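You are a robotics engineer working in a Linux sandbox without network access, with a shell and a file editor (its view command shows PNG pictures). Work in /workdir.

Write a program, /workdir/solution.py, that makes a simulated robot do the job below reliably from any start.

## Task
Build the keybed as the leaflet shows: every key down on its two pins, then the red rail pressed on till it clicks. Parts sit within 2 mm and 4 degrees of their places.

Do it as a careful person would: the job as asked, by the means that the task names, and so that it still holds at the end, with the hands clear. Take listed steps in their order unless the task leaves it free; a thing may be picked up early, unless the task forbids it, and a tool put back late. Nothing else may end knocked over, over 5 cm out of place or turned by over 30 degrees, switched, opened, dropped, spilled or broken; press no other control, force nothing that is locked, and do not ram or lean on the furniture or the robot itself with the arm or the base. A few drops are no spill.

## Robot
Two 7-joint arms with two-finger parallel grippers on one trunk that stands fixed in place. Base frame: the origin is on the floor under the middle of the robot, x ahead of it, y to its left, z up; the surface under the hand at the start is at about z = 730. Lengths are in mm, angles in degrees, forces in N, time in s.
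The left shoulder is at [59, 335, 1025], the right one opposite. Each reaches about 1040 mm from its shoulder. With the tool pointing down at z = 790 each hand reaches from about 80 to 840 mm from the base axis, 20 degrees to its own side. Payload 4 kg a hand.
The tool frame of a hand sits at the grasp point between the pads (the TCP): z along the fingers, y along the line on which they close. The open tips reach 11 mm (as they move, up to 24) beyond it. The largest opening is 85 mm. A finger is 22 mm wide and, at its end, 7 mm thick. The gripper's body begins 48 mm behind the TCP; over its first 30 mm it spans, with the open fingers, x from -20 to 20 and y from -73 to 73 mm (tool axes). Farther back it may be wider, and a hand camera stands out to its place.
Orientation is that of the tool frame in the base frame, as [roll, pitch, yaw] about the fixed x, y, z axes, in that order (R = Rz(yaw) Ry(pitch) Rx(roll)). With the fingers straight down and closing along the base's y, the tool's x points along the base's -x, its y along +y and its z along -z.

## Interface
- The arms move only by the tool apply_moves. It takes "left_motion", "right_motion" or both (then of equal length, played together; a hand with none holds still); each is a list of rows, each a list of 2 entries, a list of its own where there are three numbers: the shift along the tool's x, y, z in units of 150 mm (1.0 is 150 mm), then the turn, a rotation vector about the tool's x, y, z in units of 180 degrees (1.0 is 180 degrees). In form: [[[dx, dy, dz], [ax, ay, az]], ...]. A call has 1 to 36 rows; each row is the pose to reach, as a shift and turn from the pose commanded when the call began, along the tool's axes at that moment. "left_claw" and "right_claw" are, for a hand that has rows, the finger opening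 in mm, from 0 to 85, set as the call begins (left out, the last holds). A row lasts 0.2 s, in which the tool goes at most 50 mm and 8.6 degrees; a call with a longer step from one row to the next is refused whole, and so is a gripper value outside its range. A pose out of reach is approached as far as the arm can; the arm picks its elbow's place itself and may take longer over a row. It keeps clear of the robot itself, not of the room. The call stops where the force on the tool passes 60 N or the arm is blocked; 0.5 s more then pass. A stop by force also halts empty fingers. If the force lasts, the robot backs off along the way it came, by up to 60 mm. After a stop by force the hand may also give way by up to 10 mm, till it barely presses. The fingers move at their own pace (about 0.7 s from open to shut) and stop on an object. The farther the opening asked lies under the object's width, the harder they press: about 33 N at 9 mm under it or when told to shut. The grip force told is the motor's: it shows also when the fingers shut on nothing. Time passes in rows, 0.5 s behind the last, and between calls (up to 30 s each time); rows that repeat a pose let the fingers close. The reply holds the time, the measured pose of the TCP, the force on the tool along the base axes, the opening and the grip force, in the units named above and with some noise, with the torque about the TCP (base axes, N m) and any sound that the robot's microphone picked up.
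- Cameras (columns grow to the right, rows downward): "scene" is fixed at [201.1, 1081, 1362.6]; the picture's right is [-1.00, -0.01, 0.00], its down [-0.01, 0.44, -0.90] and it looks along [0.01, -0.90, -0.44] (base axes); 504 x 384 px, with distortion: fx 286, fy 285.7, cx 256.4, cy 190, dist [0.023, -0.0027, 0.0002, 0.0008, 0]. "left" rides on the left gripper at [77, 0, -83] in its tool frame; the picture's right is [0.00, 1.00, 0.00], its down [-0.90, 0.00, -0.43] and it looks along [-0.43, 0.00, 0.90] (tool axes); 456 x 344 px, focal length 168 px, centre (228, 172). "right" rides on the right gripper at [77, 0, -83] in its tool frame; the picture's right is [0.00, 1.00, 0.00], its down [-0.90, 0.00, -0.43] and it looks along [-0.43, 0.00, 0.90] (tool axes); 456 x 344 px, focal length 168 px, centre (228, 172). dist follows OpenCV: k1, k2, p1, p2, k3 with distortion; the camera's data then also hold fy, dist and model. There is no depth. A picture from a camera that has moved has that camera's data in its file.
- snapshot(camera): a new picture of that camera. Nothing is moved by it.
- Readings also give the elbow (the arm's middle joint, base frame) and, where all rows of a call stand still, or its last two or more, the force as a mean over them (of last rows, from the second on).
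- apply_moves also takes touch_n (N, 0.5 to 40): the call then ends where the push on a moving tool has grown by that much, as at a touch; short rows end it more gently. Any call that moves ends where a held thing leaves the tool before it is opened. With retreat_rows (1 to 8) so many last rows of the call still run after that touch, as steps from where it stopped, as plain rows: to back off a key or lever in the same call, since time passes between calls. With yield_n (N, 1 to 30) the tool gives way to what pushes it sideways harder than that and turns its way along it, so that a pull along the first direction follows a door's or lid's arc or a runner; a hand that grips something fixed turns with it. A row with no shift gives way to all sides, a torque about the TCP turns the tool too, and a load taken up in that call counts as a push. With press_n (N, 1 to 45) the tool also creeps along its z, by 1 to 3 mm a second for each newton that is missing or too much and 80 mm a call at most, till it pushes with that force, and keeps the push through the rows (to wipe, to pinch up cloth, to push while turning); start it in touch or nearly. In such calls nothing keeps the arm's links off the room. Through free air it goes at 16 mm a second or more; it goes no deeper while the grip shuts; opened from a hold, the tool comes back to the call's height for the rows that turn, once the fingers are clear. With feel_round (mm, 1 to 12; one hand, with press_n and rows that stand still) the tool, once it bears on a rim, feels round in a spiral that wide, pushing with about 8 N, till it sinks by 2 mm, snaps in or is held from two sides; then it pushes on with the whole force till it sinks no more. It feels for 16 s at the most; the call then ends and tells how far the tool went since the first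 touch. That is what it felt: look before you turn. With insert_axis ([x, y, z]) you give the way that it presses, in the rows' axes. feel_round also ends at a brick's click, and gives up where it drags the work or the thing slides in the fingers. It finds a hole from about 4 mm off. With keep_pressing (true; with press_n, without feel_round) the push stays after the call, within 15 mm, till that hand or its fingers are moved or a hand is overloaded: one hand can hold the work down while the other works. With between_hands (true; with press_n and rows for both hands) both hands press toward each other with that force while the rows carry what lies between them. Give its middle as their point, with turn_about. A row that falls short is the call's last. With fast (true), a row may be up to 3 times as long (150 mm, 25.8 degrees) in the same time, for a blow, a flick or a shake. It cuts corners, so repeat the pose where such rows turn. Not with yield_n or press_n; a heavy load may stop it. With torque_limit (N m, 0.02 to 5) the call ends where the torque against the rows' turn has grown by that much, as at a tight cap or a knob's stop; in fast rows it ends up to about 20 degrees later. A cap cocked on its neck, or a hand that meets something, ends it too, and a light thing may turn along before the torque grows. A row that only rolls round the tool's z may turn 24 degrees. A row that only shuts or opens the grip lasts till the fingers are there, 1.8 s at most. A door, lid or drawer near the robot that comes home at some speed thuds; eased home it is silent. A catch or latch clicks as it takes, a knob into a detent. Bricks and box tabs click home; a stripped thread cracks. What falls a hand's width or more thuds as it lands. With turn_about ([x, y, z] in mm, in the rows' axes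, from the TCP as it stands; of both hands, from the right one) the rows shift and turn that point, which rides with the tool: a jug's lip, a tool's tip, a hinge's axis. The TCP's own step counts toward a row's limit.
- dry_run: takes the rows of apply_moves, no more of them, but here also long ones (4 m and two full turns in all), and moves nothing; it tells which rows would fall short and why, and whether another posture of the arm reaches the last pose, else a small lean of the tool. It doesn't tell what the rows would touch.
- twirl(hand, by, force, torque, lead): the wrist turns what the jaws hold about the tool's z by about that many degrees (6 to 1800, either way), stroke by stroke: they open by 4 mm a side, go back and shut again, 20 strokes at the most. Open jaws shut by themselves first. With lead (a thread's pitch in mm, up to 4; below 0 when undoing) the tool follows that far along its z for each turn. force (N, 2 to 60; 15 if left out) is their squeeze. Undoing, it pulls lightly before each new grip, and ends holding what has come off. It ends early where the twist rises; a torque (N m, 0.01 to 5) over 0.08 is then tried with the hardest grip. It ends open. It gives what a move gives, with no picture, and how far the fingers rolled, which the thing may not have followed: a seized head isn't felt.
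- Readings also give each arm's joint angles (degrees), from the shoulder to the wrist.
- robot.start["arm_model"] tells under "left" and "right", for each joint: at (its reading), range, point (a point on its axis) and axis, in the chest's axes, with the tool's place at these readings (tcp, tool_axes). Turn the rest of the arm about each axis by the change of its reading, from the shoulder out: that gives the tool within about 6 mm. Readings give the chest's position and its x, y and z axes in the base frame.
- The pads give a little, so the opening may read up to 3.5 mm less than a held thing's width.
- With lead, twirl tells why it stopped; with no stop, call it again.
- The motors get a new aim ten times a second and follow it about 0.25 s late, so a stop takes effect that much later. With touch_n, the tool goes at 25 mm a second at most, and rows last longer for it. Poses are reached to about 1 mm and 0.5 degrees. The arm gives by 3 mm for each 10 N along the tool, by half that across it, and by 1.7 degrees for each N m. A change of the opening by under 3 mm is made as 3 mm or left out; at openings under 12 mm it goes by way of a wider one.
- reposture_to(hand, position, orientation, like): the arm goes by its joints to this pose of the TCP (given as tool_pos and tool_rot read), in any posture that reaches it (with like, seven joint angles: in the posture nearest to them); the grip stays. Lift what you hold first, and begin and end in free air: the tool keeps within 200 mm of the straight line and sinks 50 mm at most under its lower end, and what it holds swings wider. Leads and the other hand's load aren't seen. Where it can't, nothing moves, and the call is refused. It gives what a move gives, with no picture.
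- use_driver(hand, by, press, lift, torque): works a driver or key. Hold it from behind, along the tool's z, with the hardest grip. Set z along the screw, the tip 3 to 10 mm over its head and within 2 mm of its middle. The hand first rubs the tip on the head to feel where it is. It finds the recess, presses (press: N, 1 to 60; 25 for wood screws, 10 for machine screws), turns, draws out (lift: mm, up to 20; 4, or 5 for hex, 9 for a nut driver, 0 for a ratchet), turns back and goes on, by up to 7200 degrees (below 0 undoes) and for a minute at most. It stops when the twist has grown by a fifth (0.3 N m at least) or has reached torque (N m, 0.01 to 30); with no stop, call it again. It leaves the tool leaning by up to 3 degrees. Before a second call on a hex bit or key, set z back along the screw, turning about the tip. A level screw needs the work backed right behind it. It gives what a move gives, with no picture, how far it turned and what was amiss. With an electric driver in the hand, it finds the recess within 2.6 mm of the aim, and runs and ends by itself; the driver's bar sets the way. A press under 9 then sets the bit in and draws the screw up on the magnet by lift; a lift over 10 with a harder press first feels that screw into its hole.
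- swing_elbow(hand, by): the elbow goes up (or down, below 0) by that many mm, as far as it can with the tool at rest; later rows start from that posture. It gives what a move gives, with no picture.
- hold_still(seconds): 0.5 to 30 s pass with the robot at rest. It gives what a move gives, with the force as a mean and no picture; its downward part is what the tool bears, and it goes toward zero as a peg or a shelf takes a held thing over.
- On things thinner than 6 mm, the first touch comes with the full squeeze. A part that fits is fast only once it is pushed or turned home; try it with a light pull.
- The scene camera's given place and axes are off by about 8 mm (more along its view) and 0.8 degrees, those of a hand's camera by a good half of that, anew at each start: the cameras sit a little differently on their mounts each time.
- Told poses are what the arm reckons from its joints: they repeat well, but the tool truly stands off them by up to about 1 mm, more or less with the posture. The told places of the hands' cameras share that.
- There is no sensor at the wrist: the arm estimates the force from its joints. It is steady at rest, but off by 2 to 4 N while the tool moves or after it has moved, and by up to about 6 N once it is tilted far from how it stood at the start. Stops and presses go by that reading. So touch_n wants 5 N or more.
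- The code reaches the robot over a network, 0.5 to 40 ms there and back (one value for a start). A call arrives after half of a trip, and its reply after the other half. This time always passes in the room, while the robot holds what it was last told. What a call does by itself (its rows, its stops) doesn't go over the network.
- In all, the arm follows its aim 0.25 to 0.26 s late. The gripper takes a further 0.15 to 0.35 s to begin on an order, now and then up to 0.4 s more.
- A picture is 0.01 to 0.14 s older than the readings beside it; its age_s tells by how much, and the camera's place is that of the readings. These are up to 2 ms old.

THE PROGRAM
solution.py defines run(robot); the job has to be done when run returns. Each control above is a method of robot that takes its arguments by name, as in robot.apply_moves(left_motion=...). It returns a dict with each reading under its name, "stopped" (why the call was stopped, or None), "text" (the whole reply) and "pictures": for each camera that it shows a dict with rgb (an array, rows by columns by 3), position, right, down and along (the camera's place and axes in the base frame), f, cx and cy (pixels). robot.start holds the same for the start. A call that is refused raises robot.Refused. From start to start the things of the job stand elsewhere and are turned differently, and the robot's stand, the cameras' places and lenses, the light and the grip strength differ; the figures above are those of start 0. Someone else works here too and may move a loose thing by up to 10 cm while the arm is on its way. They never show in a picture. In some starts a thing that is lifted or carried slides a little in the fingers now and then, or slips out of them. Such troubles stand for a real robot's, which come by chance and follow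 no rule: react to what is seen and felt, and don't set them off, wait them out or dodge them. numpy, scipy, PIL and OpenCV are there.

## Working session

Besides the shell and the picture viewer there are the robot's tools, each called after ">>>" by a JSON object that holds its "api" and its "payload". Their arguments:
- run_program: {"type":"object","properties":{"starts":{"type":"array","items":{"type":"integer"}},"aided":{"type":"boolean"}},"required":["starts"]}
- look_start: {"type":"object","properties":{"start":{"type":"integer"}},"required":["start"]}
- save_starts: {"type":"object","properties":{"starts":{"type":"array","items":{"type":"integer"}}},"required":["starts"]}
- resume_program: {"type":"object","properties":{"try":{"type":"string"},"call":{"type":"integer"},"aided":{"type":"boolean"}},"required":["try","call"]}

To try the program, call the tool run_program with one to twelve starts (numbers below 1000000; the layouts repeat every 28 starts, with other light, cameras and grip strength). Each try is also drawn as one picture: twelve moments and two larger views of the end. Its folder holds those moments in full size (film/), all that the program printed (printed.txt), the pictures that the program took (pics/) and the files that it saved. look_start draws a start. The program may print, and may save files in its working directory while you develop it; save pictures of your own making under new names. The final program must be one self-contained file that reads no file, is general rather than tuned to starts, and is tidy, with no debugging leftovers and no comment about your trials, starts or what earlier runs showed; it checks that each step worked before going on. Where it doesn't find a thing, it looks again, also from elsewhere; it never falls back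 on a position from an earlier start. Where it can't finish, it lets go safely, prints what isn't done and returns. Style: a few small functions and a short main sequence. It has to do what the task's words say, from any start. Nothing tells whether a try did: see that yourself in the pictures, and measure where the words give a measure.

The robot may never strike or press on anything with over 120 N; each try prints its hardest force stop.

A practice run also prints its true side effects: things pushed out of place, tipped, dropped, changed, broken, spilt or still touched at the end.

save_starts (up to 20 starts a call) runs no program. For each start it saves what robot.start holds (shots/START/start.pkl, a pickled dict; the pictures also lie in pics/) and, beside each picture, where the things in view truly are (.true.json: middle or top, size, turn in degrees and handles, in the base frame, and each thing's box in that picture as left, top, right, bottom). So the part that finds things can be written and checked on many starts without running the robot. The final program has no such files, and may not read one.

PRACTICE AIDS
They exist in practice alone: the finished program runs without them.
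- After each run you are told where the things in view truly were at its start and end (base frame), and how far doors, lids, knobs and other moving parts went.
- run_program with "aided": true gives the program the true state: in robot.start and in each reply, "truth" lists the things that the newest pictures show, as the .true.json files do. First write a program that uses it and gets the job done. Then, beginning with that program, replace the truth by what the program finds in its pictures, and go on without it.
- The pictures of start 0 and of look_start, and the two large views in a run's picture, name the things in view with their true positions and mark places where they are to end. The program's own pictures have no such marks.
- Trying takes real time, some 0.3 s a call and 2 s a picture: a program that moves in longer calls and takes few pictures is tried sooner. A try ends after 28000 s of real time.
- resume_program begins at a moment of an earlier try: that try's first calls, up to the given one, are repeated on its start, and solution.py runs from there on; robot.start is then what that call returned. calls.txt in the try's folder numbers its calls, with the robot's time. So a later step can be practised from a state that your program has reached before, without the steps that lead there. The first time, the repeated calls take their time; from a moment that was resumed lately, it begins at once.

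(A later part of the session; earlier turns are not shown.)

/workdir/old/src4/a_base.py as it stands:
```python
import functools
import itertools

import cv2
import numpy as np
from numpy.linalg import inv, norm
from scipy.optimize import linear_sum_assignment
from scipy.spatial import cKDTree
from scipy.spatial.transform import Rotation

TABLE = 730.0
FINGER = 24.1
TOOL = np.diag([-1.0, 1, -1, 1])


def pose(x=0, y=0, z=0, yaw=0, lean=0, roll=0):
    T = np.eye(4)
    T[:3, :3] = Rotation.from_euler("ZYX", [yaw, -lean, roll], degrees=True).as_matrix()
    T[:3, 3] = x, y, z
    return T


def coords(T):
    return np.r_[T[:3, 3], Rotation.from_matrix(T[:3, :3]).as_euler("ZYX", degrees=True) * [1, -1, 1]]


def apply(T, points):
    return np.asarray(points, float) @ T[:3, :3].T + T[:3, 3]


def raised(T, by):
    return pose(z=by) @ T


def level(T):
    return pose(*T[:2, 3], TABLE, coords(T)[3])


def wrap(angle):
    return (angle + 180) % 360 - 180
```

```bash
cd /workdir && cat src/a_base.py src/b_shapes.py src/d_arm.py
```

```text
import contextlib
import functools
import itertools
from collections import Counter

import cv2
import numpy as np
from numpy.linalg import inv, norm
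from scipy.optimize import linear_sum_assignment
from scipy.spatial import cKDTree
from scipy.spatial.transform import Rotation

TABLE = 730.0
FINGER = 24.1
TOOL = np.diag([-1.0, 1, -1, 1])


def pose(x=0, y=0, z=0, yaw=0, lean=0, roll=0):
    T = np.eye(4)
    T[:3, :3] = Rotation.from_euler("ZYX", [yaw, -lean, roll], degrees=True).as_matrix()
    T[:3, 3] = x, y, z
    return T


def coords(T):
    return np.r_[T[:3, 3], Rotation.from_matrix(T[:3, :3]).as_euler("ZYX", degrees=True) * [1, -1, 1]]


def apply(T, points):
    return np.asarray(points, float) @ T[:3, :3].T + T[:3, 3]


def raised(T, by):
    return pose(z=by) @ T


def level(T):
    return pose(*T[:2, 3], TABLE, coords(T)[3])


def wrap(angle):
    return (angle + 180) % 360 - 180


# ---------------------------------------------------------------- shapes
# A shape is a list of boxes (x0, x1, y0, y1, z0, z1) in mm: x from front to back, y to the left, z up.

def both_sides(*boxes):
    return [side for x0, x1, y0, y1, z0, z1 in boxes
            for side in ((x0, x1, y0, y1, z0, z1), (x0, x1, -y1, -y0, z0, z1))]


def white_key(offset, width):
    y0, y1 = offset - width / 2, offset + width / 2
    return [(-20, 47.5, y0, y1, 0, 17), (-67.5, -20, -11.15, 11.15, 0, 17), (47.5, 67.5, y0, y1, 0, 10)]


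def gripper(opening):
    pad, tip = opening / 2, -24 + 13 * (opening / 85) ** 2.5
    return np.reshape(both_sides((-12, 12, pad - 0.5, pad + 9, tip - 1, tip + 42), (-10, 10, pad, pad + 16, tip + 10, 50),
                                 (-20, 20, pad + 1, pad + 36, tip + 34, 90), (-20, 20, 0, 80, 50, 100)), (-1, 3, 2))


def fingertips(hand):
    """The height of the nearly shut fingers' lowest corner."""
    return apply(hand, [(-11, 0, -FINGER), (11, 0, -FINGER)])[:, 2].min()


def grips(places, height):
    """Hand poses in a part's axes, with the fingertips at these places and down to this height."""
    return np.array([pose(x, y, height + 11 * np.sin(np.radians(abs(lean))), yaw, lean) @ pose(z=FINGER)
                     for x, y in places for yaw in (0, 180) for lean in range(-30, 31, 5)])


def outer_edges(boxes, spacing):
    """Points along a shape's outer edges: the point, the edge's direction and the way into the shape."""
    found = []
    for box, axis, inward in itertools.product(boxes, range(3), itertools.product((1, -1), repeat=2)):
        along, inward = np.eye(3)[axis], np.insert(inward, axis, 0)
        middle = box.mean(1) - inward * np.ptp(box, axis=1) / 2
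        count = int((np.ptp(box[axis]) - 2) / spacing)
        line = middle + np.outer(np.arange(count) - (count - 1) / 2, spacing * along)
        filled = sum(distance(boxes, line + np.insert(nudge, axis, 0)) < 0
                     for nudge in itertools.product((-0.05, 0.05), repeat=2))
        found += [(point, along, inward) for point in line[filled == 1]]
    return np.array(found)


def distance(boxes, points):
    """From each point to the nearest box; below zero inside one."""
    out = np.maximum(boxes[..., 0] - points[:, None], points[:, None] - boxes[..., 1])
    return (norm(np.maximum(out, 0), axis=2) + np.minimum(out.max(2), 0)).min(1)


def hidden(boxes, points, eye):
    """Which of the points have a box between them and the eye."""
    ray = eye - points + 1e-9
    t0, t1 = ((boxes[..., i] + inset - points[:, None]) / ray[:, None] for i, inset in enumerate((0.03, -0.03)))
    enter, leave = np.minimum(t0, t1).max(2), np.maximum(t0, t1).min(2)
    return ((leave > enter) & (leave > 0) & (enter < 1)).any(1)


class Shape:
    """The first box is the one that is gripped; the first `marks` boxes show the colour that is looked for.

    The part is let go at the height `release` over its seat, and pressed at the `spot`."""

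    def __init__(self, name, colour, boxes, grips, release=0.0, marks=3, spacing=2.0):
        self.name, self.colour, self.grips, self.release = name, colour, grips, release
        self.upright, self.turn = self, pose()
        self.boxes = np.reshape(boxes, (-1, 3, 2)).astype(float)
        self.marks = self.boxes[:marks]
        self.edges = outer_edges(self.boxes, spacing)
        self.edges = self.edges[self.edges[:, 0, 2] > {"white": 9, "tan": 9}.get(colour, 0)]
        if colour == "white":
            self.edges = self.edges[self.edges[:, 2, 2] < 0]
        grid = np.mgrid[-114:115:3, -114:115:3, 5:6].reshape(3, -1).T
        self.footprint = np.vstack([grid[distance(self.boxes, grid) < 0], self.edges[:, 0]])
        self.radius, self.top = norm(self.footprint[:, :2], axis=1).max(), self.boxes[0, 2, 1]
        self.waist = self.boxes[self.boxes[:, 0].prod(1) < 0]
        self.spot = pose(0, (self.waist[:, 1].min() + self.waist[:, 1].max()) / 2, self.waist[:, 2].max())
        self.width = np.ptp(self.boxes[0, 1])
        self.middle = pose(*(self.boxes[..., 0].min(0) + self.boxes[..., 1].max(0)) / 2)


TAILS = {"C3": (4.7, 12.9), "D": (0, 12.9), "E": (-4.7, 12.9), "F": (5.04, 12.23),
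         "G": (1.68, 12.23), "A": (-1.68, 12.23), "B": (-5.04, 12.23), "C4": (0, 22.3)}
WHITES = [Shape(name + " key", "white", white_key(*tail),
                grips([(x, tail[0]) for x in (0, 14, 28)], 11.2 if name in ("F", "C4") else 7), release=6.5)
          for name, tail in TAILS.items()]
BLACK = Shape("black key", "black", [(-37.4, 22, -4.75, 4.75, 17, 28), (-43, 23, -5.95, 5.95, 0.7, 17),
                                     (23, 43, -5.95, 5.95, 0.7, 10)], grips([(-5, 0), (-20, 0), (10, 0)], 18.2), release=2)
RAIL = Shape("rail", "red", [(-112, 112, -12, 12, 0.9, 18)], grips([(24, 0), (-75, 0)], 8), release=2)
FRAME = Shape("frame", "tan", both_sides((-64.5, 77.1, 95.3, 112, 7.5, 23.5), (60.5, 67.5, 100.5, 107.5, 23.5, 31.5))
              + [(x, x + 20, -95.3, 95.3, 7.5, 13) for x in (-50.75, -8.7, 51.25)] + [(-79, 79, -112, 112, 0, 7.5)],
              grips(itertools.product((-22, 30), (-103.65, 103.65)), 14.5), marks=2, spacing=3)
PADS = Shape("open fingers", "grey", both_sides((-10, 10, 45, 48, -5, 25)), None)
PADS.edges = np.array([(point * [1, side, 1], np.sign(np.subtract(end, start)), (1, 1, 1)) for start, end in (
    ((-8, 42.5, -10.2), (8, 42.5, -10.2)), ((10.4, 42.5, -6), (10.4, 42.5, 22)), ((-11, 44.07, -6), (-11, 44.07, 22)),
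    ((-11, 49.36, 6), (-11, 49.36, 22)), ((-11, 45, 26.7), (-11, 48.5, 26.7)))
    for point in np.linspace(start, end, 12) for side in (1, -1)])
LEAFLET = ([(key, pose(3.2, 23.5 * (3.5 - i), 13)) for i, key in enumerate(WHITES)]
           + [(BLACK, pose(27.7, y, 13)) for y in (72.85, 44.65, 3.36, -23.5, -50.36)]
           + [(RAIL, pose(64, 0, 23.5, 90))])


def moved_boxes(T, boxes):
    return np.sort(apply(T, boxes.transpose(0, 2, 1)), axis=1).transpose(0, 2, 1)


def carrying(frame, shape, seat):
    """The frame's shape with one more part on it."""
    return Shape(frame.name, frame.colour, np.vstack([frame.boxes, moved_boxes(seat, shape.boxes)]), frame.grips,
                 marks=2, spacing=3)


@functools.cache
def toppled(shape, roll):
    """A shape as it lies when it has rolled over by this angle."""
    if roll == 0:
        return shape
    turn = pose(roll=roll)
    turn[2, 3] = -moved_boxes(turn, shape.boxes)[:, 2].min()
    rolled = Shape(shape.name, shape.colour, moved_boxes(turn, shape.boxes), None)
    rolled.grips = grips([(x, rolled.spot[1, 3]) for x in (shape.boxes[0, 0] + [11, -11]).clip(-30, 30)], 3)
    rolled.upright, rolled.turn, rolled.width = shape, turn, np.ptp(rolled.waist[:, 1])
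    return rolled


def ways_up(shape):
    return [toppled(shape.upright, roll) for roll in ((0, 90) if shape.upright is RAIL else (0, 90, 180, 270))]


class Part:
    """support tells how well the last pictures bore out its pose; 0 when it was not seen since it was moved."""

    def __init__(self, shape, place):
        self.shape, self.pose, self.support = shape, place, 0

    @property
    def on_table(self):
        return abs(self.pose[2, 3] - TABLE) < 2 and self.pose[2, 2] > 0.999

    @property
    def ready(self):
        return self.on_table and self.shape is self.shape.upright


# ---------------------------------------------------------------- moving

class Mishap(Exception):
    """A step did not go as it should."""


class Arm:
    """Poses are the hand's: z up along the fingers, y the way they close, the camera on the side of -x."""

    def __init__(self, robot, side):
        self.robot, self.side, self.sign = robot, side, 1 if side == "left" else -1
        self.shoulder, self.rest = np.array([59, 335 * self.sign, 1025]), pose(330, 480 * self.sign, 980, 90 * self.sign)
        self.load, self.parked, self.clicks = None, False, 0
        self.read(robot.start)
        picture, camera = robot.start["pictures"][side], pose()
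        camera[:3, :3] = Rotation.from_matrix(np.transpose([picture[k] for k in ("right", "down", "along")])).as_matrix()
        camera[:3, 3] = picture["position"]
        self.mount, self.aim = Part(None, inv(camera) @ self.hand), coords(self.hand)

    def read(self, reply):
        roll, pitch, yaw = reply[self.side + "_tool_rot"]
        self.hand = pose(*reply[self.side + "_tool_pos"], yaw, -pitch, roll) @ TOOL
        self.opening, self.stopped = reply[self.side + "_opening"], bool(reply.get("stopped"))
        self.clicks += any(sound in str(reply.get("heard")) for sound in ("snap", "click"))

    def look(self):
        return View(self.robot.snapshot(camera=self.side)["pictures"][self.side], self.mount, self.hand, self.opening)

    def wrist(self, hand):
        """The wrist as seen from the shoulder, and how far its last joint is wound (0 to 360)."""
        wrist = hand[..., :3, 3] + 310 * hand[..., :3, 2] - self.shoulder
        turn = np.arctan2(hand[..., 1, 0], hand[..., 0, 0]) - np.arctan2(wrist[..., 1], wrist[..., 0])
        return wrist, (self.sign * np.degrees(turn) + 15) % 360

    def strain(self, hand):
        """0 where a pose is easy for the arm, 1 or more where it is out of reach."""
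        wrist, wound = self.wrist(hand)
        span, out = norm(wrist, axis=-1), norm(wrist[..., :2], axis=-1)
        dip = np.arccos(np.clip((span ** 2 + 314 ** 2 - 421 ** 2) / (628 * span), -1, 1)) - np.arcsin(wrist[..., 2] / span)
        outward = np.sum(wrist[..., :2] * hand[..., :2, 2], axis=-1) / out
        bend = np.degrees(np.arccos(np.sin(dip) * hand[..., 2, 2] - np.cos(dip) * outward))
        return np.max([(span - 660) / 60, (370 - out) / 70, (bend - 85) / 20, (30 - bend) / 15,
                       (abs(wound - 180) - 150) / 20], axis=0).clip(0)

    def follow(self, path, **options):
        """Goes through these coordinates; tells whether something stopped it."""
        self.parked = False
        path = [aim for leg in zip([self.aim, *path], path) for aim in self.line(*leg, 45)]
        for first in range(0, len(path), 22):
            aims = path[first:first + 22]
            steps = [inv(pose(*self.aim) @ TOOL) @ pose(*aim) @ TOOL for aim in aims]
            rows = [[(step[:3, 3] / 150).tolist(), (Rotation.from_matrix(step[:3, :3]).as_rotvec() / np.pi).tolist()]
                    for step in steps]
            self.read(self.robot.apply_moves(**{self.side + "_motion": rows}, **options))
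            if self.stopped:
                way = np.linspace([self.aim, *aims[:-1]], aims, 30).reshape(-1, 6)
                self.aim = way[norm(way - self.nearest(self.hand, way[len(way) // 2]), axis=1).argmin()]
                return True
            self.aim = aims[-1]
        return False

    @staticmethod
    def nearest(hand, near):
        goal = coords(hand)
        goal[3] = near[3] + wrap(goal[3] - near[3])
        return goal

    @staticmethod
    def line(start, end, step):
        rows = int(max(norm((end - start)[:3]) / step, norm((end - start)[3:]) / 7)) + 1
        return list(np.linspace(start, end, rows + 1)[1:])

    def move(self, hand, step=20, **options):
        """Goes straight to a pose; tells whether something stopped it."""
        path = self.line(self.aim, self.nearest(hand, self.aim), step)
        return self.follow(path + path[-1:], **options)

    def trim(self, share):
        """In free air: lets the next move make up for this share of what the last one missed."""
        error = self.nearest(self.hand, self.aim) - self.aim
        self.aim = self.aim + share * error
        return abs(error).max()

    def set_fingers(self, opening):
        self.follow([self.aim] * 2, **{self.side + "_claw": float(opening)})

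    def in_reach(self, aim):
        """These coordinates, drawn toward the shoulder or away from it as far as the arm needs."""
        wrist = self.wrist(pose(*aim))[0]
        out = norm(wrist[:2])
        return aim + np.r_[wrist[:2] * (np.clip(out, 300, np.sqrt(718 ** 2 - wrist[2] ** 2)) / out - 1), 0, 0, 0, 0]

    def travel(self, hand, height=130, step=35, fence=np.asarray):
        """Goes to a pose by way of the air over the table, turning the way that the wrist can."""
        goal, (wrist, wound) = coords(hand), self.wrist(hand)
        goal[3] = np.degrees(np.arctan2(wrist[1], wrist[0])) + self.sign * (wound - 15)
        up, over = self.aim.copy(), goal.copy()
        up[2], over[2] = max(up[2], TABLE + height), max(over[2], TABLE + height)
        across = [fence(aim) for aim in self.line(up, over, step)]
        path = (self.line(self.aim, up, 0.8 * step) + self.line(up, across[0], step) + across[1:]
                + self.line(across[-1], goal, 0.7 * step))
        if self.follow([self.in_reach(aim) for aim in path] + [goal]) or self.trim(0.5) > 6:
            raise Mishap(f"the {self.side} arm was stopped on its way")

    def unwind(self):
        """Goes by the joints to the resting place, with the elbow up and the wrist in the middle of its turn."""
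        yaw, pitch, roll = coords(self.rest @ TOOL)[3:] * [1, -1, 1]
        try:
            self.read(self.robot.reposture_to(hand=self.side, position=self.rest[:3, 3].tolist(),
                                              orientation=[roll, pitch, yaw], like=[-36, 35, -15, 85, 10, 60, 118]))
            self.aim = coords(self.hand)
        except self.robot.Refused:
            self.trim(1)

    def park(self):
        if not self.parked:
            try:
                self.travel(self.rest)
            except Mishap:
                self.move(raised(pose(*self.aim), 60))
            self.unwind()
        self.parked = True
```

```bash
cd /workdir && cat src/c_vision.py
```

```text
# ---------------------------------------------------------------- seeing

def twist(x):
    T = np.tile(np.eye(4), x.shape[:-1] + (1, 1))
    T[..., :3, :3], T[..., :3, 3] = Rotation.from_rotvec(x[..., 3:], degrees=True).as_matrix(), x[..., :3]
    return T


class View:
    """A picture from a hand's camera. The mount's pose is that of the hand in the camera's axes."""

    def __init__(self, picture, mount, hand, opening):
        self.picture, self.mount, self.hand, self.opening = picture, mount, hand, opening
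        self.image = cv2.GaussianBlur(picture["rgb"].astype("f4"), (0, 0), 0.5)
        soft = cv2.GaussianBlur(self.image, (0, 0), 0.8)
        self.slope = np.stack(np.gradient(soft, axis=(1, 0)), axis=3) / (2 + 0.06 * soft.mean(2))[..., None, None]
        self.f, self.centre = picture["f"], np.array([picture["cx"], picture["cy"]]) - 0.5

    @property
    def camera(self):
        return self.hand @ inv(self.mount.pose)

    def free(self):
        """1 in the pixels that the gripper does not cover."""
        (height, width), eye = self.image.shape[:2], inv(self.mount.pose)
        pixels = np.dstack(np.meshgrid(np.arange(0.5, width, 2), np.arange(0.5, height, 2))).reshape(-1, 2)
        rays = apply(eye, 300 * np.c_[(pixels - self.centre) / self.f, np.ones(len(pixels))])
        covered = hidden(gripper(self.opening), rays, eye[:3, 3]).reshape(height // 2, -1)
        return np.pad(cv2.resize(1 - covered.astype("f4"), (width, height))[3:-3, 3:-3], 3)

    def project(self, points):
        """Pixels of points in the camera's axes, and which of them show."""
        uv = points[..., :2] / np.maximum(points[..., 2:], 1) * self.f + self.centre
        return uv, (self.at(self.free, uv) > 0.9) & (points[..., 2] > 15)

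    @staticmethod
    def at(image, uv):
        return image[(uv[..., 1] + 0.5).astype(int).clip(0, image.shape[0] - 1),
                     (uv[..., 0] + 0.5).astype(int).clip(0, image.shape[1] - 1)]

    def edges(self, uv, normal, reach, rise):
        """For each pixel, the offset along its normal to the likeliest edge, and a weight for that edge.

        With rise, only edges count where it gets brighter that way."""
        steps = np.arange(-reach - 1.5, reach + 1.51, 0.5)
        beside = (normal[:, ::-1] * [1, -1])[:, None] * np.array([[-1], [0], [1]])
        grid = (uv[:, None] + normal[:, None] * steps[:, None])[:, :, None] + beside[:, None]
        profile = cv2.remap(self.image, grid.reshape(len(uv), -1, 2).astype("f4"), None, cv2.INTER_CUBIC,
                            borderMode=cv2.BORDER_REPLICATE).reshape(len(uv), -1, 3, 3).mean(2)
        change, steps = profile[:, 2:] - profile[:, :-2], steps[2:-2]
        slope = norm(change, axis=2) * (rise * change.sum(2) >= 0)
        before, at, after = slope[:, :-2], slope[:, 1:-1], slope[:, 2:]
        peak = at * (at >= before) * (at >= after)
        best = np.arange(len(uv)), (peak * np.exp(-0.85 * (steps / reach) ** 2)).argmax(1)
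        finer = 0.25 * (before - after) / np.minimum(before - 2 * at + after, -1e-6)
        return steps[best[1]] + finer[best].clip(-0.25, 0.25), peak[best] / (peak[best] + 2 + 0.06 * profile.mean((1, 2)))


def outline(view, part, others):
    """The part's edge points that should stand out in a view: in its own axes, their directions, pixels and normals."""
    shape, to_camera = part.shape, inv(view.camera) @ part.pose
    eye = inv(to_camera)[:3, 3]
    uv, shown = view.project(apply(to_camera, shape.edges[:, 0]))
    for other in [part] + [p for p in others if p is not part and norm((p.pose - part.pose)[:3, 3]) < 150]:
        there = inv(other.pose) @ part.pose
        shown[shown] = ~hidden(other.shape.boxes, apply(there, shape.edges[shown, 0]), apply(there, eye))
    uv, (points, along, inward) = uv[shown], shape.edges[shown].transpose(1, 0, 2)
    tangent, inside = (view.project(apply(to_camera, points + 0.1 * d))[0] - uv for d in (along, inward * [1, 1, 0]))
    tangent /= norm(tangent, axis=1, keepdims=True) + 1e-12
    normal = tangent[:, ::-1] * [-1, 1]
    normal[np.sum(normal * inside, axis=1) < 0] *= -1
    clear = slice(None)
    if shape.colour == "black":
        aside = np.cross(along, points - eye)
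        aside *= 0.3 / (norm(aside, axis=1, keepdims=True) + 1e-9)
        clear = ~np.all([hidden(shape.boxes, 2 * (points + s * aside) - eye, eye) for s in (-1, 1)], axis=0)
    elif shape.colour != "white":
        across, lengthwise = (abs(d @ uv.T - np.sum(d * uv, axis=1, keepdims=True)) for d in (normal, tangent))
        clear = ~((across > 0.4) & (across < 2.5) & (lengthwise < 2)).any(1)
    return points[clear], along[clear], uv[clear], normal[clear]


def sightings(part, views, others):
    for view in views:
        if norm((view.camera - part.pose)[:3, 3]) < 450:
            seen = outline(view, part, others)
            if len(seen[0]) > 15:
                yield view, *seen


def scan(part, views, others, moves):
    """Moves the part by that one of the moves which lays most of its outline on edges."""
    score = np.zeros(len(moves))
    for view, points, along, _, normal in sightings(part, views, others):
        use = (along[:, 0] == 0) | (np.arange(len(points)) % 2 == 0)
        to_camera = inv(view.camera) @ part.pose @ moves
        uv, shown = view.project(points[use] @ to_camera[:, :3, :3].transpose(0, 2, 1) + to_camera[:, None, :3, 3])
        change = np.einsum("mncd,nd->mnc", view.at(view.slope, uv), normal[use].astype("f4"))
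        strength = norm(change, axis=2) * ((change.sum(2) > 0) | (part.shape.colour != "white"))
        score += np.where(shown, strength / (strength + 1.5), 0.2).sum(1)
    part.pose = part.pose @ moves[np.argmax((score + 1) * (1 - 0.002 * norm(moves[:, :3, 3], axis=1)))]


def support(part, views, others=()):
    """The share of the part's outline on which the pictures do show an edge; ends count as much as sides."""
    hits, counts = np.zeros(2), np.array([6.0, 1.5]) * len(views)
    for view, _, along, uv, normal in sightings(part, views, others):
        offset, weight = view.edges(uv, normal, 2, part.shape.colour == "white")
        hits += np.bincount(along[:, 0] == 0, weight * np.exp(-(offset / 0.7) ** 2), 2)
        counts += np.bincount(along[:, 0] == 0, minlength=2)
    return np.mean(hits / counts)


LYING, MOUNTED = (30, 30, 0.05, 0.02, 0.02, 20), (0.01, 0.01, 0.01, 0.6, 0.6, 0.6)
STENCILS = [WHITES[i] for i in (0, 1, 2, 7)]
NEARBY = np.array([pose(x, y, 0, yaw) for x in np.arange(-20, 21, 2.5) for y in range(-8, 9, 2) for yaw in range(-12, 13, 3)])
IN_PLACE = pose()[None]


def fit(play, views, others, reaches=(2.5, 2, 1.5)):
    """Moves parts (and the cameras' mounts) till the outlines lie on the pictures' edges.

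    play tells for each of them how far it may be off: mm along, then degrees about its x, y and z."""
    start = {part: part.pose for part in play}
    slot = {part: slice(6 * i, 6 * i + 6) for i, part in enumerate(play)}
    prior = np.concatenate(list(play.values())) ** -2.0
    x = np.zeros(len(prior))
    for reach in reaches:
        rows = [np.zeros((0, len(x) + 2))]
        for part in (part for part in play if part.shape):
            for view, points, _, uv, normal in sightings(part, views, others):
                offset, weight = view.edges(uv, normal, reach, part.shape.colour == "white")
                to_camera = inv(view.camera) @ part.pose
                seen = apply(to_camera, points)
                pull = view.f / seen[:, 2:] * np.c_[normal, -np.sum(normal * seen[:, :2], axis=1) / seen[:, 2]]
                rows.append(np.c_[np.zeros((len(points), len(x))), offset, weight])
                for moved, axes in ((part, to_camera), (view.mount, view.mount.pose)):
                    if moved in play:
                        own = pull @ axes[:3, :3]
                        rows[-1][:, slot[moved]] = np.c_[own, np.radians(np.cross(apply(inv(axes), seen), own))]
        rows = np.vstack(rows)
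        J, offset, weight, step = rows[:, :-2], rows[:, -2], rows[:, -1], np.zeros(len(x))
        for scale in np.linspace(reach / 2, reach / 5, 6):
            w = (weight / 0.5) ** 2 / (1 + ((offset - J @ step) / scale) ** 2) ** 1.5
            step = np.linalg.solve(J.T @ (J * w[:, None]) + np.diag(prior), J.T @ (w * offset) - prior * x)
        x += step
        for part in play:
            part.pose = start[part] @ twist(x[slot[part]])


def find_pads(views):
    """Corrects the place of a hand's camera by where the open fingers show in its pictures."""
    mount, pads = views[0].mount, Part(PADS, pose())
    view = View({**views[0].picture, "rgb": np.median([view.picture["rgb"] for view in views], axis=0)}, mount, pose(), 85)
    view.free = np.ones(view.image.shape[:2])
    shifts = np.array([pose(*shift) for shift in itertools.product(np.arange(-18, 19, 1.5), repeat=3)])
    mount.pose = mount.pose @ refine(pads, [view], [], shifts, (9, 9, 9, 0.01, 0.01, 0.01)).pose


GRID = 2.0
MAP_X, MAP_Y = np.arange(260, 960, GRID), np.arange(-640, 640, GRID)
COLOURS = {"white": lambda r, g, b: np.minimum(np.minimum(r, g), b),
           "black": lambda r, g, b: 1.5 * np.minimum(np.minimum(r, g), b) - 2.5 * np.maximum(np.maximum(r, g), b),
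           "red": lambda r, g, b: r - np.maximum(g, b),
           "green": lambda r, g, b: g - np.maximum(r, b),
           "tan": lambda r, g, b: np.minimum(r, g) - b}


def colour_map(views, colour, height):
    """From above, how much more than elsewhere most views show a colour at a height over the table."""
    points = np.dstack(np.meshgrid(MAP_X, MAP_Y, TABLE + height, indexing="ij"))
    layers = []
    for view in views:
        seen = apply(inv(view.camera), points)
        uv, shown = view.project(seen)
        rgb = cv2.remap(view.image, uv.astype("f4"), None, cv2.INTER_LINEAR)
        shown &= norm(seen, axis=2) < 1.8 * (view.camera[2, 3] - TABLE)
        layers.append(np.where(shown, COLOURS[colour](*cv2.split(np.log(rgb + 12))), np.nan))
    count = np.isfinite(layers).sum(0)
    middle = np.take_along_axis(np.sort(layers, axis=0), (count[None] - (colour != "black")) // 2, 0)[0]
    return np.where(count > 1, middle - np.nanmedian(middle), np.nan)


def slopes(image):
    return np.dstack(np.gradient(cv2.GaussianBlur(image.astype("f4"), (0, 0), 0.8)))


def guesses(shapes, views, rest=0, around=(610, 0), within=640):
    """Parts of these shapes wherever their outline from above matches the colour map, the best first.

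    rest is the height over the table at which they lie."""
    colour, rows, columns = shapes[0].colour, abs(MAP_X - around[0]) <= within, abs(MAP_Y - around[1]) <= within
    shown = colour_map(views, colour, rest + (8 if colour == "black" else shapes[0].top))[rows][:, columns].clip(-0.2)
    field = slopes(shown)
    field = np.nan_to_num(np.dstack([field / (norm(field, axis=2, keepdims=True) + 0.03), (2 * shown).clip(0, 1)]))
    span = int(abs(shapes[0].marks[:, :2]).max() * 1.25 / GRID) + 3
    grid = np.mgrid[-span:span + 1, -span:span + 1].transpose(1, 2, 0) * GRID
    best, which = np.zeros(shown.shape, "f4"), np.zeros(shown.shape, int)
    tries = list(itertools.product(shapes, range(0, 360, 4)))
    for i, (shape, yaw) in enumerate(tries):
        points = grid.reshape(-1, 2) @ pose(yaw=yaw)[:2, :2]
        shadow = 2.3 * (colour == "black" and shape is not BLACK)
        inside = np.clip(0.5 - (distance(shape.marks[:, :2], points) - shadow) / GRID, 0, 1).reshape(grid.shape[:2])
        rim = slopes(inside)
        stencil = np.dstack([rim / norm(rim, axis=2).sum(), inside / inside.sum()])
        dx, dy, filled = (cv2.filter2D(field[..., k], -1, stencil[..., k]) for k in range(3))
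        match = (dx + dy) * filled
        which[match > best] = i
        best = np.maximum(best, match)
    peaks = np.argwhere((best == cv2.dilate(best, np.ones((7, 7)))) & (best > 0.05))
    for i, j in sorted(peaks, key=lambda peak: -best[tuple(peak)]):
        shape, yaw = tries[which[i, j]]
        yield Part(shape, pose(MAP_X[rows][i], MAP_Y[columns][j], TABLE + rest, yaw))


def gap(part, other):
    if norm((part.pose - other.pose)[:2, 3]) > part.shape.radius + other.shape.radius + 30:
        return 30
    points = apply(inv(other.pose) @ part.pose, part.shape.footprint)
    return distance(other.shape.boxes[:, :2], points[:, :2]).min()


def apart(parts, count, taken=()):
    """The first parts that overlap neither each other nor the taken ones."""
    kept = []
    for part in parts:
        if len(kept) == count:
            break
        if all(gap(part, other) > -1 for other in [*taken, *kept]):
            kept.append(part)
    return kept


def refine(part, views, others, moves=NEARBY, play=LYING):
    scan(part, views, others, moves)
    fit({part: play}, views, others)
    part.support = support(part, views, others)
    return part


def identify(places, wanted, views, others):
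    """Tells which of the wanted shapes lies at which of the places."""
    table = [{kind: refine(Part(kind, place.pose), views, others, IN_PLACE) for kind in set(wanted)} for place in places]
    scores = np.reshape([row[shape].support for row in table for shape in wanted], (len(places), len(wanted)))
    return [table[i][wanted[j]] for i, j in zip(*linear_sum_assignment(scores, maximize=True))]


def search(wanted, views, others, least=0.2):
    """Finds parts of the wanted shapes, which are all of one colour and lie upright on the table."""
    stencils = STENCILS if wanted[0] in WHITES else wanted[:1]
    clear = (guess for guess in guesses(stencils, views) if all(gap(guess, other) > -1 for other in others))
    clear = list(itertools.islice(clear, 3 if wanted[0].colour in ("tan", "red") else 25))
    fitted = [refine(Part(guess.shape, guess.pose @ pose(yaw=yaw)), views, others) for yaw in (0, 180)
              for guess in clear]
    places = apart(sorted(fitted, key=lambda part: -part.support), len(wanted) + 1, others)
    return [part for part in identify(places, wanted, views, others) if part.support > least]


TUMBLED = (8, 8, 8, 15, 8, 8)
JOLTS = np.random.default_rng(0).normal(size=(700, 6)) * [5, 2.5, 6, 16, 8, 2.5]


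def overlap(part, others):
    """The share of a part that is sunk in the table or in other parts."""
    points = apply(part.pose, [(x, box[1].mean(), box[2].mean()) for box in part.shape.boxes for x in np.linspace(*box[0], 9)])
    return np.mean(np.any([points[:, 2] < TABLE] + [distance(other.shape.boxes, apply(inv(other.pose), points)) < 1
                                                    for other in others], axis=0))


def jolt(part, views, others, shares):
    """Fits a part that may lie tilted and at any height."""
    pivot = pose(0, 0, 0.7 * part.shape.top)
    for share in shares:
        scan(part, views, others, pivot @ twist(share * JOLTS) @ inv(pivot))
    fit({part: TUMBLED}, views, others)
    part.support = support(part, views, others) * (1 - overlap(part, others)) ** 2
    return part


def settle(part, views, others):
    """The part on whichever side is lowest, and flat on the table if the pictures bear that out."""
    upright = part.pose @ part.shape.turn
    part.shape = max(ways_up(part.shape), key=lambda shape: (upright @ inv(shape.turn))[2, 2])
    part.pose = upright @ inv(part.shape.turn)
    flat = refine(Part(part.shape, level(part.pose)), views, others)
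    return flat if flat.support * (1 - overlap(flat, others)) ** 2 > 0.9 * part.support else part


def hunt(lost, within, mat, views, others):
    """Looks for a part round where it last was, whichever way up it lies and whatever it lies on."""
    def doubt(part):
        return part.support * (norm((part.pose - lost.pose)[:2, 3]) / 4000 - 1 - 0.08 * part.on_table)

    tries = [Part(lost.shape, place) for place in (lost.pose, level(lost.pose), raised(level(lost.pose), 13))]
    for shape, rest in itertools.product(ways_up(lost.shape), (0, 12, 25)):
        clear = (guess for guess in guesses([shape], views, rest, lost.pose[:2, 3], within + shape.radius)
                 if overlap(guess, others) < 0.5 and cv2.pointPolygonTest(mat, tuple(guess.pose[:2, 3]), True) > 8)
        tries += itertools.islice(clear, 3 if rest else 5)
    found = [jolt(part, views, others, (1, 0.4)) for part in tries] + search([lost.shape.upright], views, others)
    for part, shape, yaw in itertools.product(sorted(found, key=doubt)[:2], ways_up(lost.shape), (0, 180)):
        turned = Part(shape, part.pose @ part.shape.middle @ pose(yaw=yaw) @ inv(shape.middle))
        found.append(jolt(turned, views, others, (1, 0.4, 0.2)))
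    return min((settle(part, views, others) for part in sorted(found, key=doubt)[:4]), key=doubt)


def calibrate(views):
    """Finds how the cameras sit on the hands: by the open fingers, then by the empty frame and the bright parts."""
    mounts, found = dict.fromkeys((view.mount for view in views), MOUNTED), []
    for mount in mounts:
        find_pads([view for view in views if view.mount is mount])
    for wanted in ([FRAME], [RAIL], WHITES):
        found += search(wanted, views, found)
        fit({**dict.fromkeys(found, LYING), **mounts}, views, found, (4, 3, 2, 2))
    fit({**dict.fromkeys(found, LYING), **mounts}, views, found)
```

```bash
cd /workdir && cat src/e_plan.py src/z_debug.py build.sh
```

```text
# ---------------------------------------------------------------- planning

SURVEY = [(560, 400, 15, -10), (560, 130, 15, -10), (700, 130, 15, 5), (690, 90, 90, 0), (700, 350, 90, 0),
          (750, 400, 180, -25), (740, 130, 180, -25), (480, 260, 180, 0), (420, 400, 90, 0), (420, 110, 90, 0)]
CAMERA = np.reshape([-100, 0, -25, 25, 60, 110], (1, 3, 2))
CORNERS = np.array([corner for box in [*gripper(25), *CAMERA] for corner in itertools.product(*box)])
HOVER = 45


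class Bench:
    """The arms, and what is known of the table: the frame with what sits on it, the loose parts and the mat.

    Phantoms are fallen parts that seemed to be seen, but on which the fingers shut in vain."""

    def __init__(self, robot):
        self.robot, self.arms = robot, [Arm(robot, "left"), Arm(robot, "right")]
        self.frame, self.loose, self.phantoms, self.missing = None, [], [], [shape for shape, _ in LEAFLET]
        self.mat, self.wall, self.luck, self.mishaps = None, None, np.random.default_rng(0), 0

    @property
    def parts(self):
        return [self.frame] + self.loose

    @property
    def unseen(self):
        return list((Counter(self.missing) - Counter(part.shape.upright for part in self.loose)).elements())

    def use(self, arm):
        for other in self.arms:
            if other is not arm:
                other.park()
        return arm


def tour(bench):
    """Pictures of the whole table, from somewhat other places each time."""
    views = []
    for arm in bench.arms:
        arm.set_fingers(85)
        for x, y, yaw, lean in SURVEY + bench.luck.uniform(-1, 1, (len(SURVEY), 4)) * [15, 30, 5, 2]:
            bench.use(arm).travel(pose(x, y * arm.sign, 900, yaw * arm.sign, lean))
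            views.append(arm.look())
    return views


def find_frame(bench, views):
    if not bench.frame or refine(bench.frame, views, []).support < 0.4:
        frames = search([bench.frame.shape if bench.frame else FRAME], views, [])
        if not frames:
            raise Mishap("the frame is not to be seen")
        bench.frame = frames[0]


def find_mat(views):
    """The outline of the green mat."""
    green = colour_map(views, "green", 0)
    green = cv2.morphologyEx((green > 0.7 * np.nanpercentile(green, 95)).astype("u1"), cv2.MORPH_OPEN, np.ones((3, 3)))
    _, labels, sizes, _ = cv2.connectedComponentsWithStats(green)
    cells = np.argwhere(labels == 1 + sizes[1:, cv2.CC_STAT_AREA].argmax())
    return cv2.convexHull(np.c_[MAP_X[cells[:, 0]], MAP_Y[cells[:, 1]]].astype("f4"))


def find_strays(bench, views):
    """Looks for the loose parts that have moved, and for those that were not seen so far."""
    strays = [(part, 110 * max(bench.mishaps, 1)) for part in bench.loose
              if not (part.support and part.ready and refine(part, views, [bench.frame]).support > 0.35)]
    strays += [(Part(shape, pose(610, 0, TABLE)), 640) for shape in bench.unseen]
    bench.loose = [part for part in bench.loose if part not in dict(strays)]
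    for stray, within in strays:
        part = hunt(stray, within, bench.mat, views, bench.parts + bench.phantoms * (bench.mishaps % 3 > 0))
        bench.loose += [part] * bool(part.support > 0.3)
    whites = [part for part in bench.loose if part.ready and part.shape in WHITES]
    bench.loose = [part for part in bench.loose if part not in whites]
    bench.loose += identify(whites, [part.shape for part in whites], views, bench.parts)


def survey(bench):
    """Finds the mat, the frame, the loose parts, and how far out the hands may go: behind the mat stand leaflets."""
    views = tour(bench)
    if bench.frame:
        find_frame(bench, views)
        find_strays(bench, views)
    else:
        calibrate(views)
        find_frame(bench, views)
        bench.mat = find_mat(views)
        bench.wall = bench.mat[:, 0, 0].max() - 10
        for wanted in ([RAIL], WHITES, [BLACK] * 5):
            bench.loose += search(wanted, views, bench.parts, 0.3)
    bench.wall = max(bench.wall, *(apply(part.pose, part.shape.footprint)[:, 0].max() for part in bench.parts))


def effort(bench, arm, places, grips):
    """For each place of a part and each grip on it, how hard it is to get the hand there; 1 is too hard."""
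    hands = places[:, None] @ grips
    ahead = (hands[..., 0, :3] - hands[..., 2, :3] / 2) @ CORNERS.T
    beyond = ahead.max(-1) + hands[..., 0, 3] - (hands[..., 2, 3] - TABLE) / 2 - bench.wall
    return np.max([arm.strain(hands), arm.strain(raised(hands, HOVER)), (beyond + 5) / 25], axis=0)


def fenced(bench, points, aim):
    """The coordinates of a hand, drawn in till these points of it are clear of what stands round the mat."""
    x, y, z = apply(pose(*aim), points).T
    low, sides = y[z < z.min() + 35], bench.mat[:, 0, 1]
    back = max((x - (z - TABLE) / 2).max() - bench.wall, 0)
    return aim - [back, max(low.max() - sides.max() - 45, 0) + min(low.min() - sides.min() + 45, 0), 0, 0, 0, 0]


def crowding(bench, part, hands):
    """For each pose of the hand on a part, how near it comes to the other parts; 1 is touching."""
    boxes = np.vstack([gripper(part.shape.width + 5), CAMERA])
    points = np.vstack([apply(other.pose, other.shape.edges[::2, 0]) for other in bench.parts if other is not part]
                       + [[0, 0, 0]])
    near = cKDTree(points).query_ball_point(hands[:, :3, 3], 150)
    return np.array([1 - distance(boxes, apply(inv(hand), points[some + [-1]])).min() / 7
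                     for hand, some in zip(hands, near)]).clip(0)


def price(effort):
    return effort ** 2 + 10 * (effort > 1)


def awkwardness(grips):
    return 2 * (1 - grips[:, 2, 2]) + 4 * abs(grips[:, 2, 1])


def best_carry(bench, part, goals, grips, extra=0):
    """The cheapest way to bring a part to one of the goals: its price, the arm and the grip."""
    hands = part.pose @ grips
    each = price(crowding(bench, part, hands)) + awkwardness(hands) + bench.luck.random(len(grips)) * bench.mishaps / 10
    table = np.array([price(effort(bench, arm, part.pose[None], grips)) + price(effort(bench, arm, goals, grips))
                      for arm in bench.arms]) + each + extra
    arm, _, grip = np.unravel_index(table.argmin(), table.shape)
    return table.min(), bench.arms[arm], grips[grip]


def free_places(bench, part, ghosts):
    """Poses on the mat in which a part lies clear, and the price of going by way of each to its seat.

    The ghosts are places through which the frame is still to slide."""
    others, shape = [other for other in bench.parts + ghosts if other is not part], part.shape.upright
    taken = cKDTree(np.vstack([apply(other.pose, other.shape.footprint)[:, :2] for other in others]))
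    spots = [(x, y) for x in range(340, 800, 25) for y in range(-500, 501, 25)
             if cv2.pointPolygonTest(bench.mat, (x, y), True) > 40]
    places = np.array([pose(x, y, TABLE, yaw) for x, y in spots for yaw in range(0, 360, 20)])
    points = part.shape.footprint[::9, :2] @ places[:, :2, :2].transpose(0, 2, 1) + places[:, None, :2, 3]
    places = places[taken.query(points, distance_upper_bound=20)[0].min(1) > 16]
    places = bench.luck.permutation(places)[:600]
    if not len(places):
        raise Mishap("the mat has no free place")
    goal = ([bench.frame] + ghosts)[-1].pose @ next(seat for kind, seat in LEAFLET if kind is shape)
    onward = np.min([price(effort(bench, arm, places, shape.grips)) + price(effort(bench, arm, goal[None], shape.grips))
                     + awkwardness(shape.grips) for arm in bench.arms], axis=(0, 2))
    return places, onward + norm((places - part.pose)[:, :2, 3], axis=1) / 1000


def way_out(bench, part):
    """The short slide after which a crowded part is best to grip."""
    others, plans = [other for other in bench.parts if other is not part], []
    for angle in np.radians(range(0, 360, 20)):
        way = [pose(length * np.cos(angle), length * np.sin(angle)) for length in (10, 20, 32)]
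        end = way[-1] @ part.pose
        plans.append((crowding(bench, part, end @ part.shape.grips[::3]).mean()
                      + 5 * sum(overlap(Part(part.shape, shift @ part.pose), others) for shift in way)
                      + max(40 - cv2.pointPolygonTest(bench.mat, tuple(end[:2, 3]), True), 0) / 20, way[-1]))
    return min(plans, key=lambda plan: plan[0])[1]


def frame_shift(bench):
    """The least slide of the frame that brings every seat within reach, and the parts that lie in its way."""
    frame = bench.frame
    shifts = np.array([pose(-x, y) for x in range(0, 201, 10) for y in range(-100, 101, 20)])
    hardest = np.max([np.min([effort(bench, arm, shifts @ frame.pose @ seat, shape.grips) for arm in bench.arms], axis=(0, 2))
                      for shape, seat in LEAFLET], axis=0)
    lengths = norm(shifts[:, :2, 3], axis=1)
    if hardest[lengths.argmin()] < 0.93:
        return [], []
    plans, prices = [], lengths + 1000 * (hardest - 0.7).clip(0)
    for i in prices.argsort()[:12]:
        swept = [Part(FRAME, pose(*shifts[i, :2, 3] * share) @ frame.pose) for share in (0.3, 0.65, 1)]
        blocking = [part for part in bench.loose if any(gap(part, ghost) < 5 for ghost in swept)]
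        plans.append((prices[i] + 20 * len(blocking), swept, blocking))
    return min(plans, key=lambda plan: plan[0])[1:]


# ======== DEBUG
import pickle, time, sys, traceback
LOG = []
CALLS = [0]
BENCH = []
def _log(*a):
    with open("log.txt", "a") as f:
        print(f"[{CALLS[0]}]", *a, file=f)
def _r(x, n=1):
    return np.round(np.asarray(x, float), n).tolist()
def _state(b):
    return dict(frame=b.frame and (len(b.frame.shape.boxes), b.frame.pose), missing=[s.name for s in b.missing], mat=b.mat, wall=b.wall,
                loose=[(p.shape.name, round(coords(p.shape.turn)[5]), p.pose, p.support) for p in b.loose], mounts={a.side: a.mount.pose for a in b.arms})
def look(self):
    reply = self.robot.snapshot(camera=self.side)
    pic = reply["pictures"][self.side]
    v = View(pic, self.mount, self.hand, self.opening)
    v.n = len(LOG)
    LOG.append(dict(side=self.side, hand=self.hand, eye=inv(self.mount.pose), opening=self.opening, pic=pic, truth=reply.get("truth"), call=CALLS[0], fits=[]))
    return v
Arm.look = look
_read = Arm.read
def read(self, reply):
    self.reply = reply
    _read(self, reply)
Arm.read = read
_follow = Arm.follow
def follow(self, path, **o):
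    r = _follow(self, path, **o)
    e = coords(inv(pose(*path[-1])) @ self.hand)
    _log("  follow", self.side, _r(path[-1]), o, "err", _r(e), "stop", (self.reply["stopped"] or "")[11:60], "F", self.reply[self.side + "_contact_force"], "open", self.opening, self.reply[self.side + "_joint angles"] if abs(e).max() > 2 and not self.reply["stopped"] else "")
    return r
Arm.follow = follow
_refine = refine
def refine(part, views, others, *a, **k):
    before = part.pose
    r = _refine(part, views, others, *a, **k)
    if len(views) == 1 and hasattr(views[0], "n"):
        LOG[views[0].n]["fits"].append(dict(name=part.shape.name, boxes=part.shape.boxes, before=before, pose=part.pose, support=part.support))
        _log("  refine view", views[0].n, part.shape.name, "moved", _r(coords(inv(before) @ part.pose)), "at", _r(coords(part.pose)), "support", _r(part.support, 2))
    return r
def _wrap(name, before=None, after=None):
    f = globals()[name]
    def g(*a, **k):
        t = time.process_time()
        if before:
            _log(name, before(a))
        r = f(*a, **k)
        if after:
            _log(name, after(a, r), f"{time.process_time() - t:.0f}s")
        return r
    globals()[name] = g
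_survey = survey
def survey(b):
    n, st = len(LOG), _state(b)
    try:
        _survey(b)
    finally:
        if len(LOG) > n:
            LOG[n].update(before=st, after=_state(b), count=len(LOG) - n)
        pickle.dump(LOG, open("log.pkl", "wb"))
_wrap("survey", lambda a: len(LOG), lambda a, r: "wall %.0f " % a[0].wall + " ".join(f"{p.shape.name[:2]}{_r(coords(p.pose)[[0, 1, 3]] if p.ready or p is a[0].frame else np.r_[coords(p.pose), coords(p.shape.turn)[5]], 0)}{p.support:.2f}" for p in a[0].parts))
_wrap("take", lambda a: f"{a[1].side} {a[2].shape.name} at {_r(coords(a[2].pose))} grip {_r(coords(a[3]))}")
_wrap("install", lambda a: a[1].name)
_wrap("lay_aside", lambda a: a[1].shape.name)
_wrap("put_down", lambda a: a[1].side)
_wrap("hunt", None, lambda a, r: f"{a[0].shape.name} from {_r(coords(a[0].pose), 0)} within {a[1]}: {_r(coords(r.pose), 0)} roll {coords(r.shape.turn)[5]:.0f} support {r.support:.2f}")
_wrap("draw_out", lambda a: a[2].shape.name, lambda a, r: _r(coords(a[2].pose)))
_wrap("hand_over", lambda a: a[1].side)
_wrap("press", None, lambda a, r: f"{a[3]} N height {r:.1f}")
_wrap("frame_shift", None, lambda a, r: (_r(coords(r[0][-1].pose)) if r[0] else None, [p.shape.name for p in r[1]]))
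_set_on = set_on
def set_on(bench, arm, seat):
    move, (part, grip) = arm.move, arm.load
    def spy(hand, **k):
        r = move(hand, **k)
        if k.get("step") == 1.5:
            _log("set_on", _r(coords(inv(bench.frame.pose @ seat) @ arm.hand @ inv(grip))), r)
        return r
    arm.move = spy
    try:
        return _set_on(bench, arm, seat)
    finally:
        del arm.move
_init = Mishap.__init__
def _mi(self, *a):
    _init(self, *a)
    _log("MISHAP", *a)
Mishap.__init__ = _mi
class _Robot:
    def __init__(self, robot):
        self._r = robot
    def __getattr__(self, n):
        v = getattr(self._r, n)
        if n in ("apply_moves", "snapshot", "reposture_to", "hold_still", "swing_elbow", "dry_run"):
            def g(**k):
                CALLS[0] += 1
                r = v(**k)
                snd = [l for l in r["text"].split("\n") if "heard" in l or "click" in l or "thud" in l]
                if snd:
                    _log("SOUND", snd, r.get("heard"))
                if "press_n" in k:
                    _log("PRESSED", r["time_s"], r["text"].split("\n")[-1][:300])
                return r
            return g
        return v
_Bench = Bench
def Bench(robot):
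    BENCH.append(_Bench(robot))
    return BENCH[0]
_run = run
def run(robot):
    try:
        _run(_Robot(robot))
    except Exception:
        _log(traceback.format_exc())
        print(traceback.format_exc()[-400:])
        a = BENCH[0].arms[int(BENCH[0].frame.pose[1, 3] < 0)]
        a.travel(pose(*(BENCH[0].frame.pose[:2, 3] - [20, 0]), 870, 0, 10)); a.look(); a.park()
    pickle.dump(LOG, open("log.pkl", "wb"))
cd /workdir
cat src/a_base.py src/b_shapes.py src/c_vision.py src/d_arm.py src/e_plan.py src/f_job.py > final.py
if [ "$1" = final ]; then cp final.py solution.py; else cat final.py src/z_debug.py > solution.py; fi
python -c "import ast;ast.parse(open('solution.py').read())"
```

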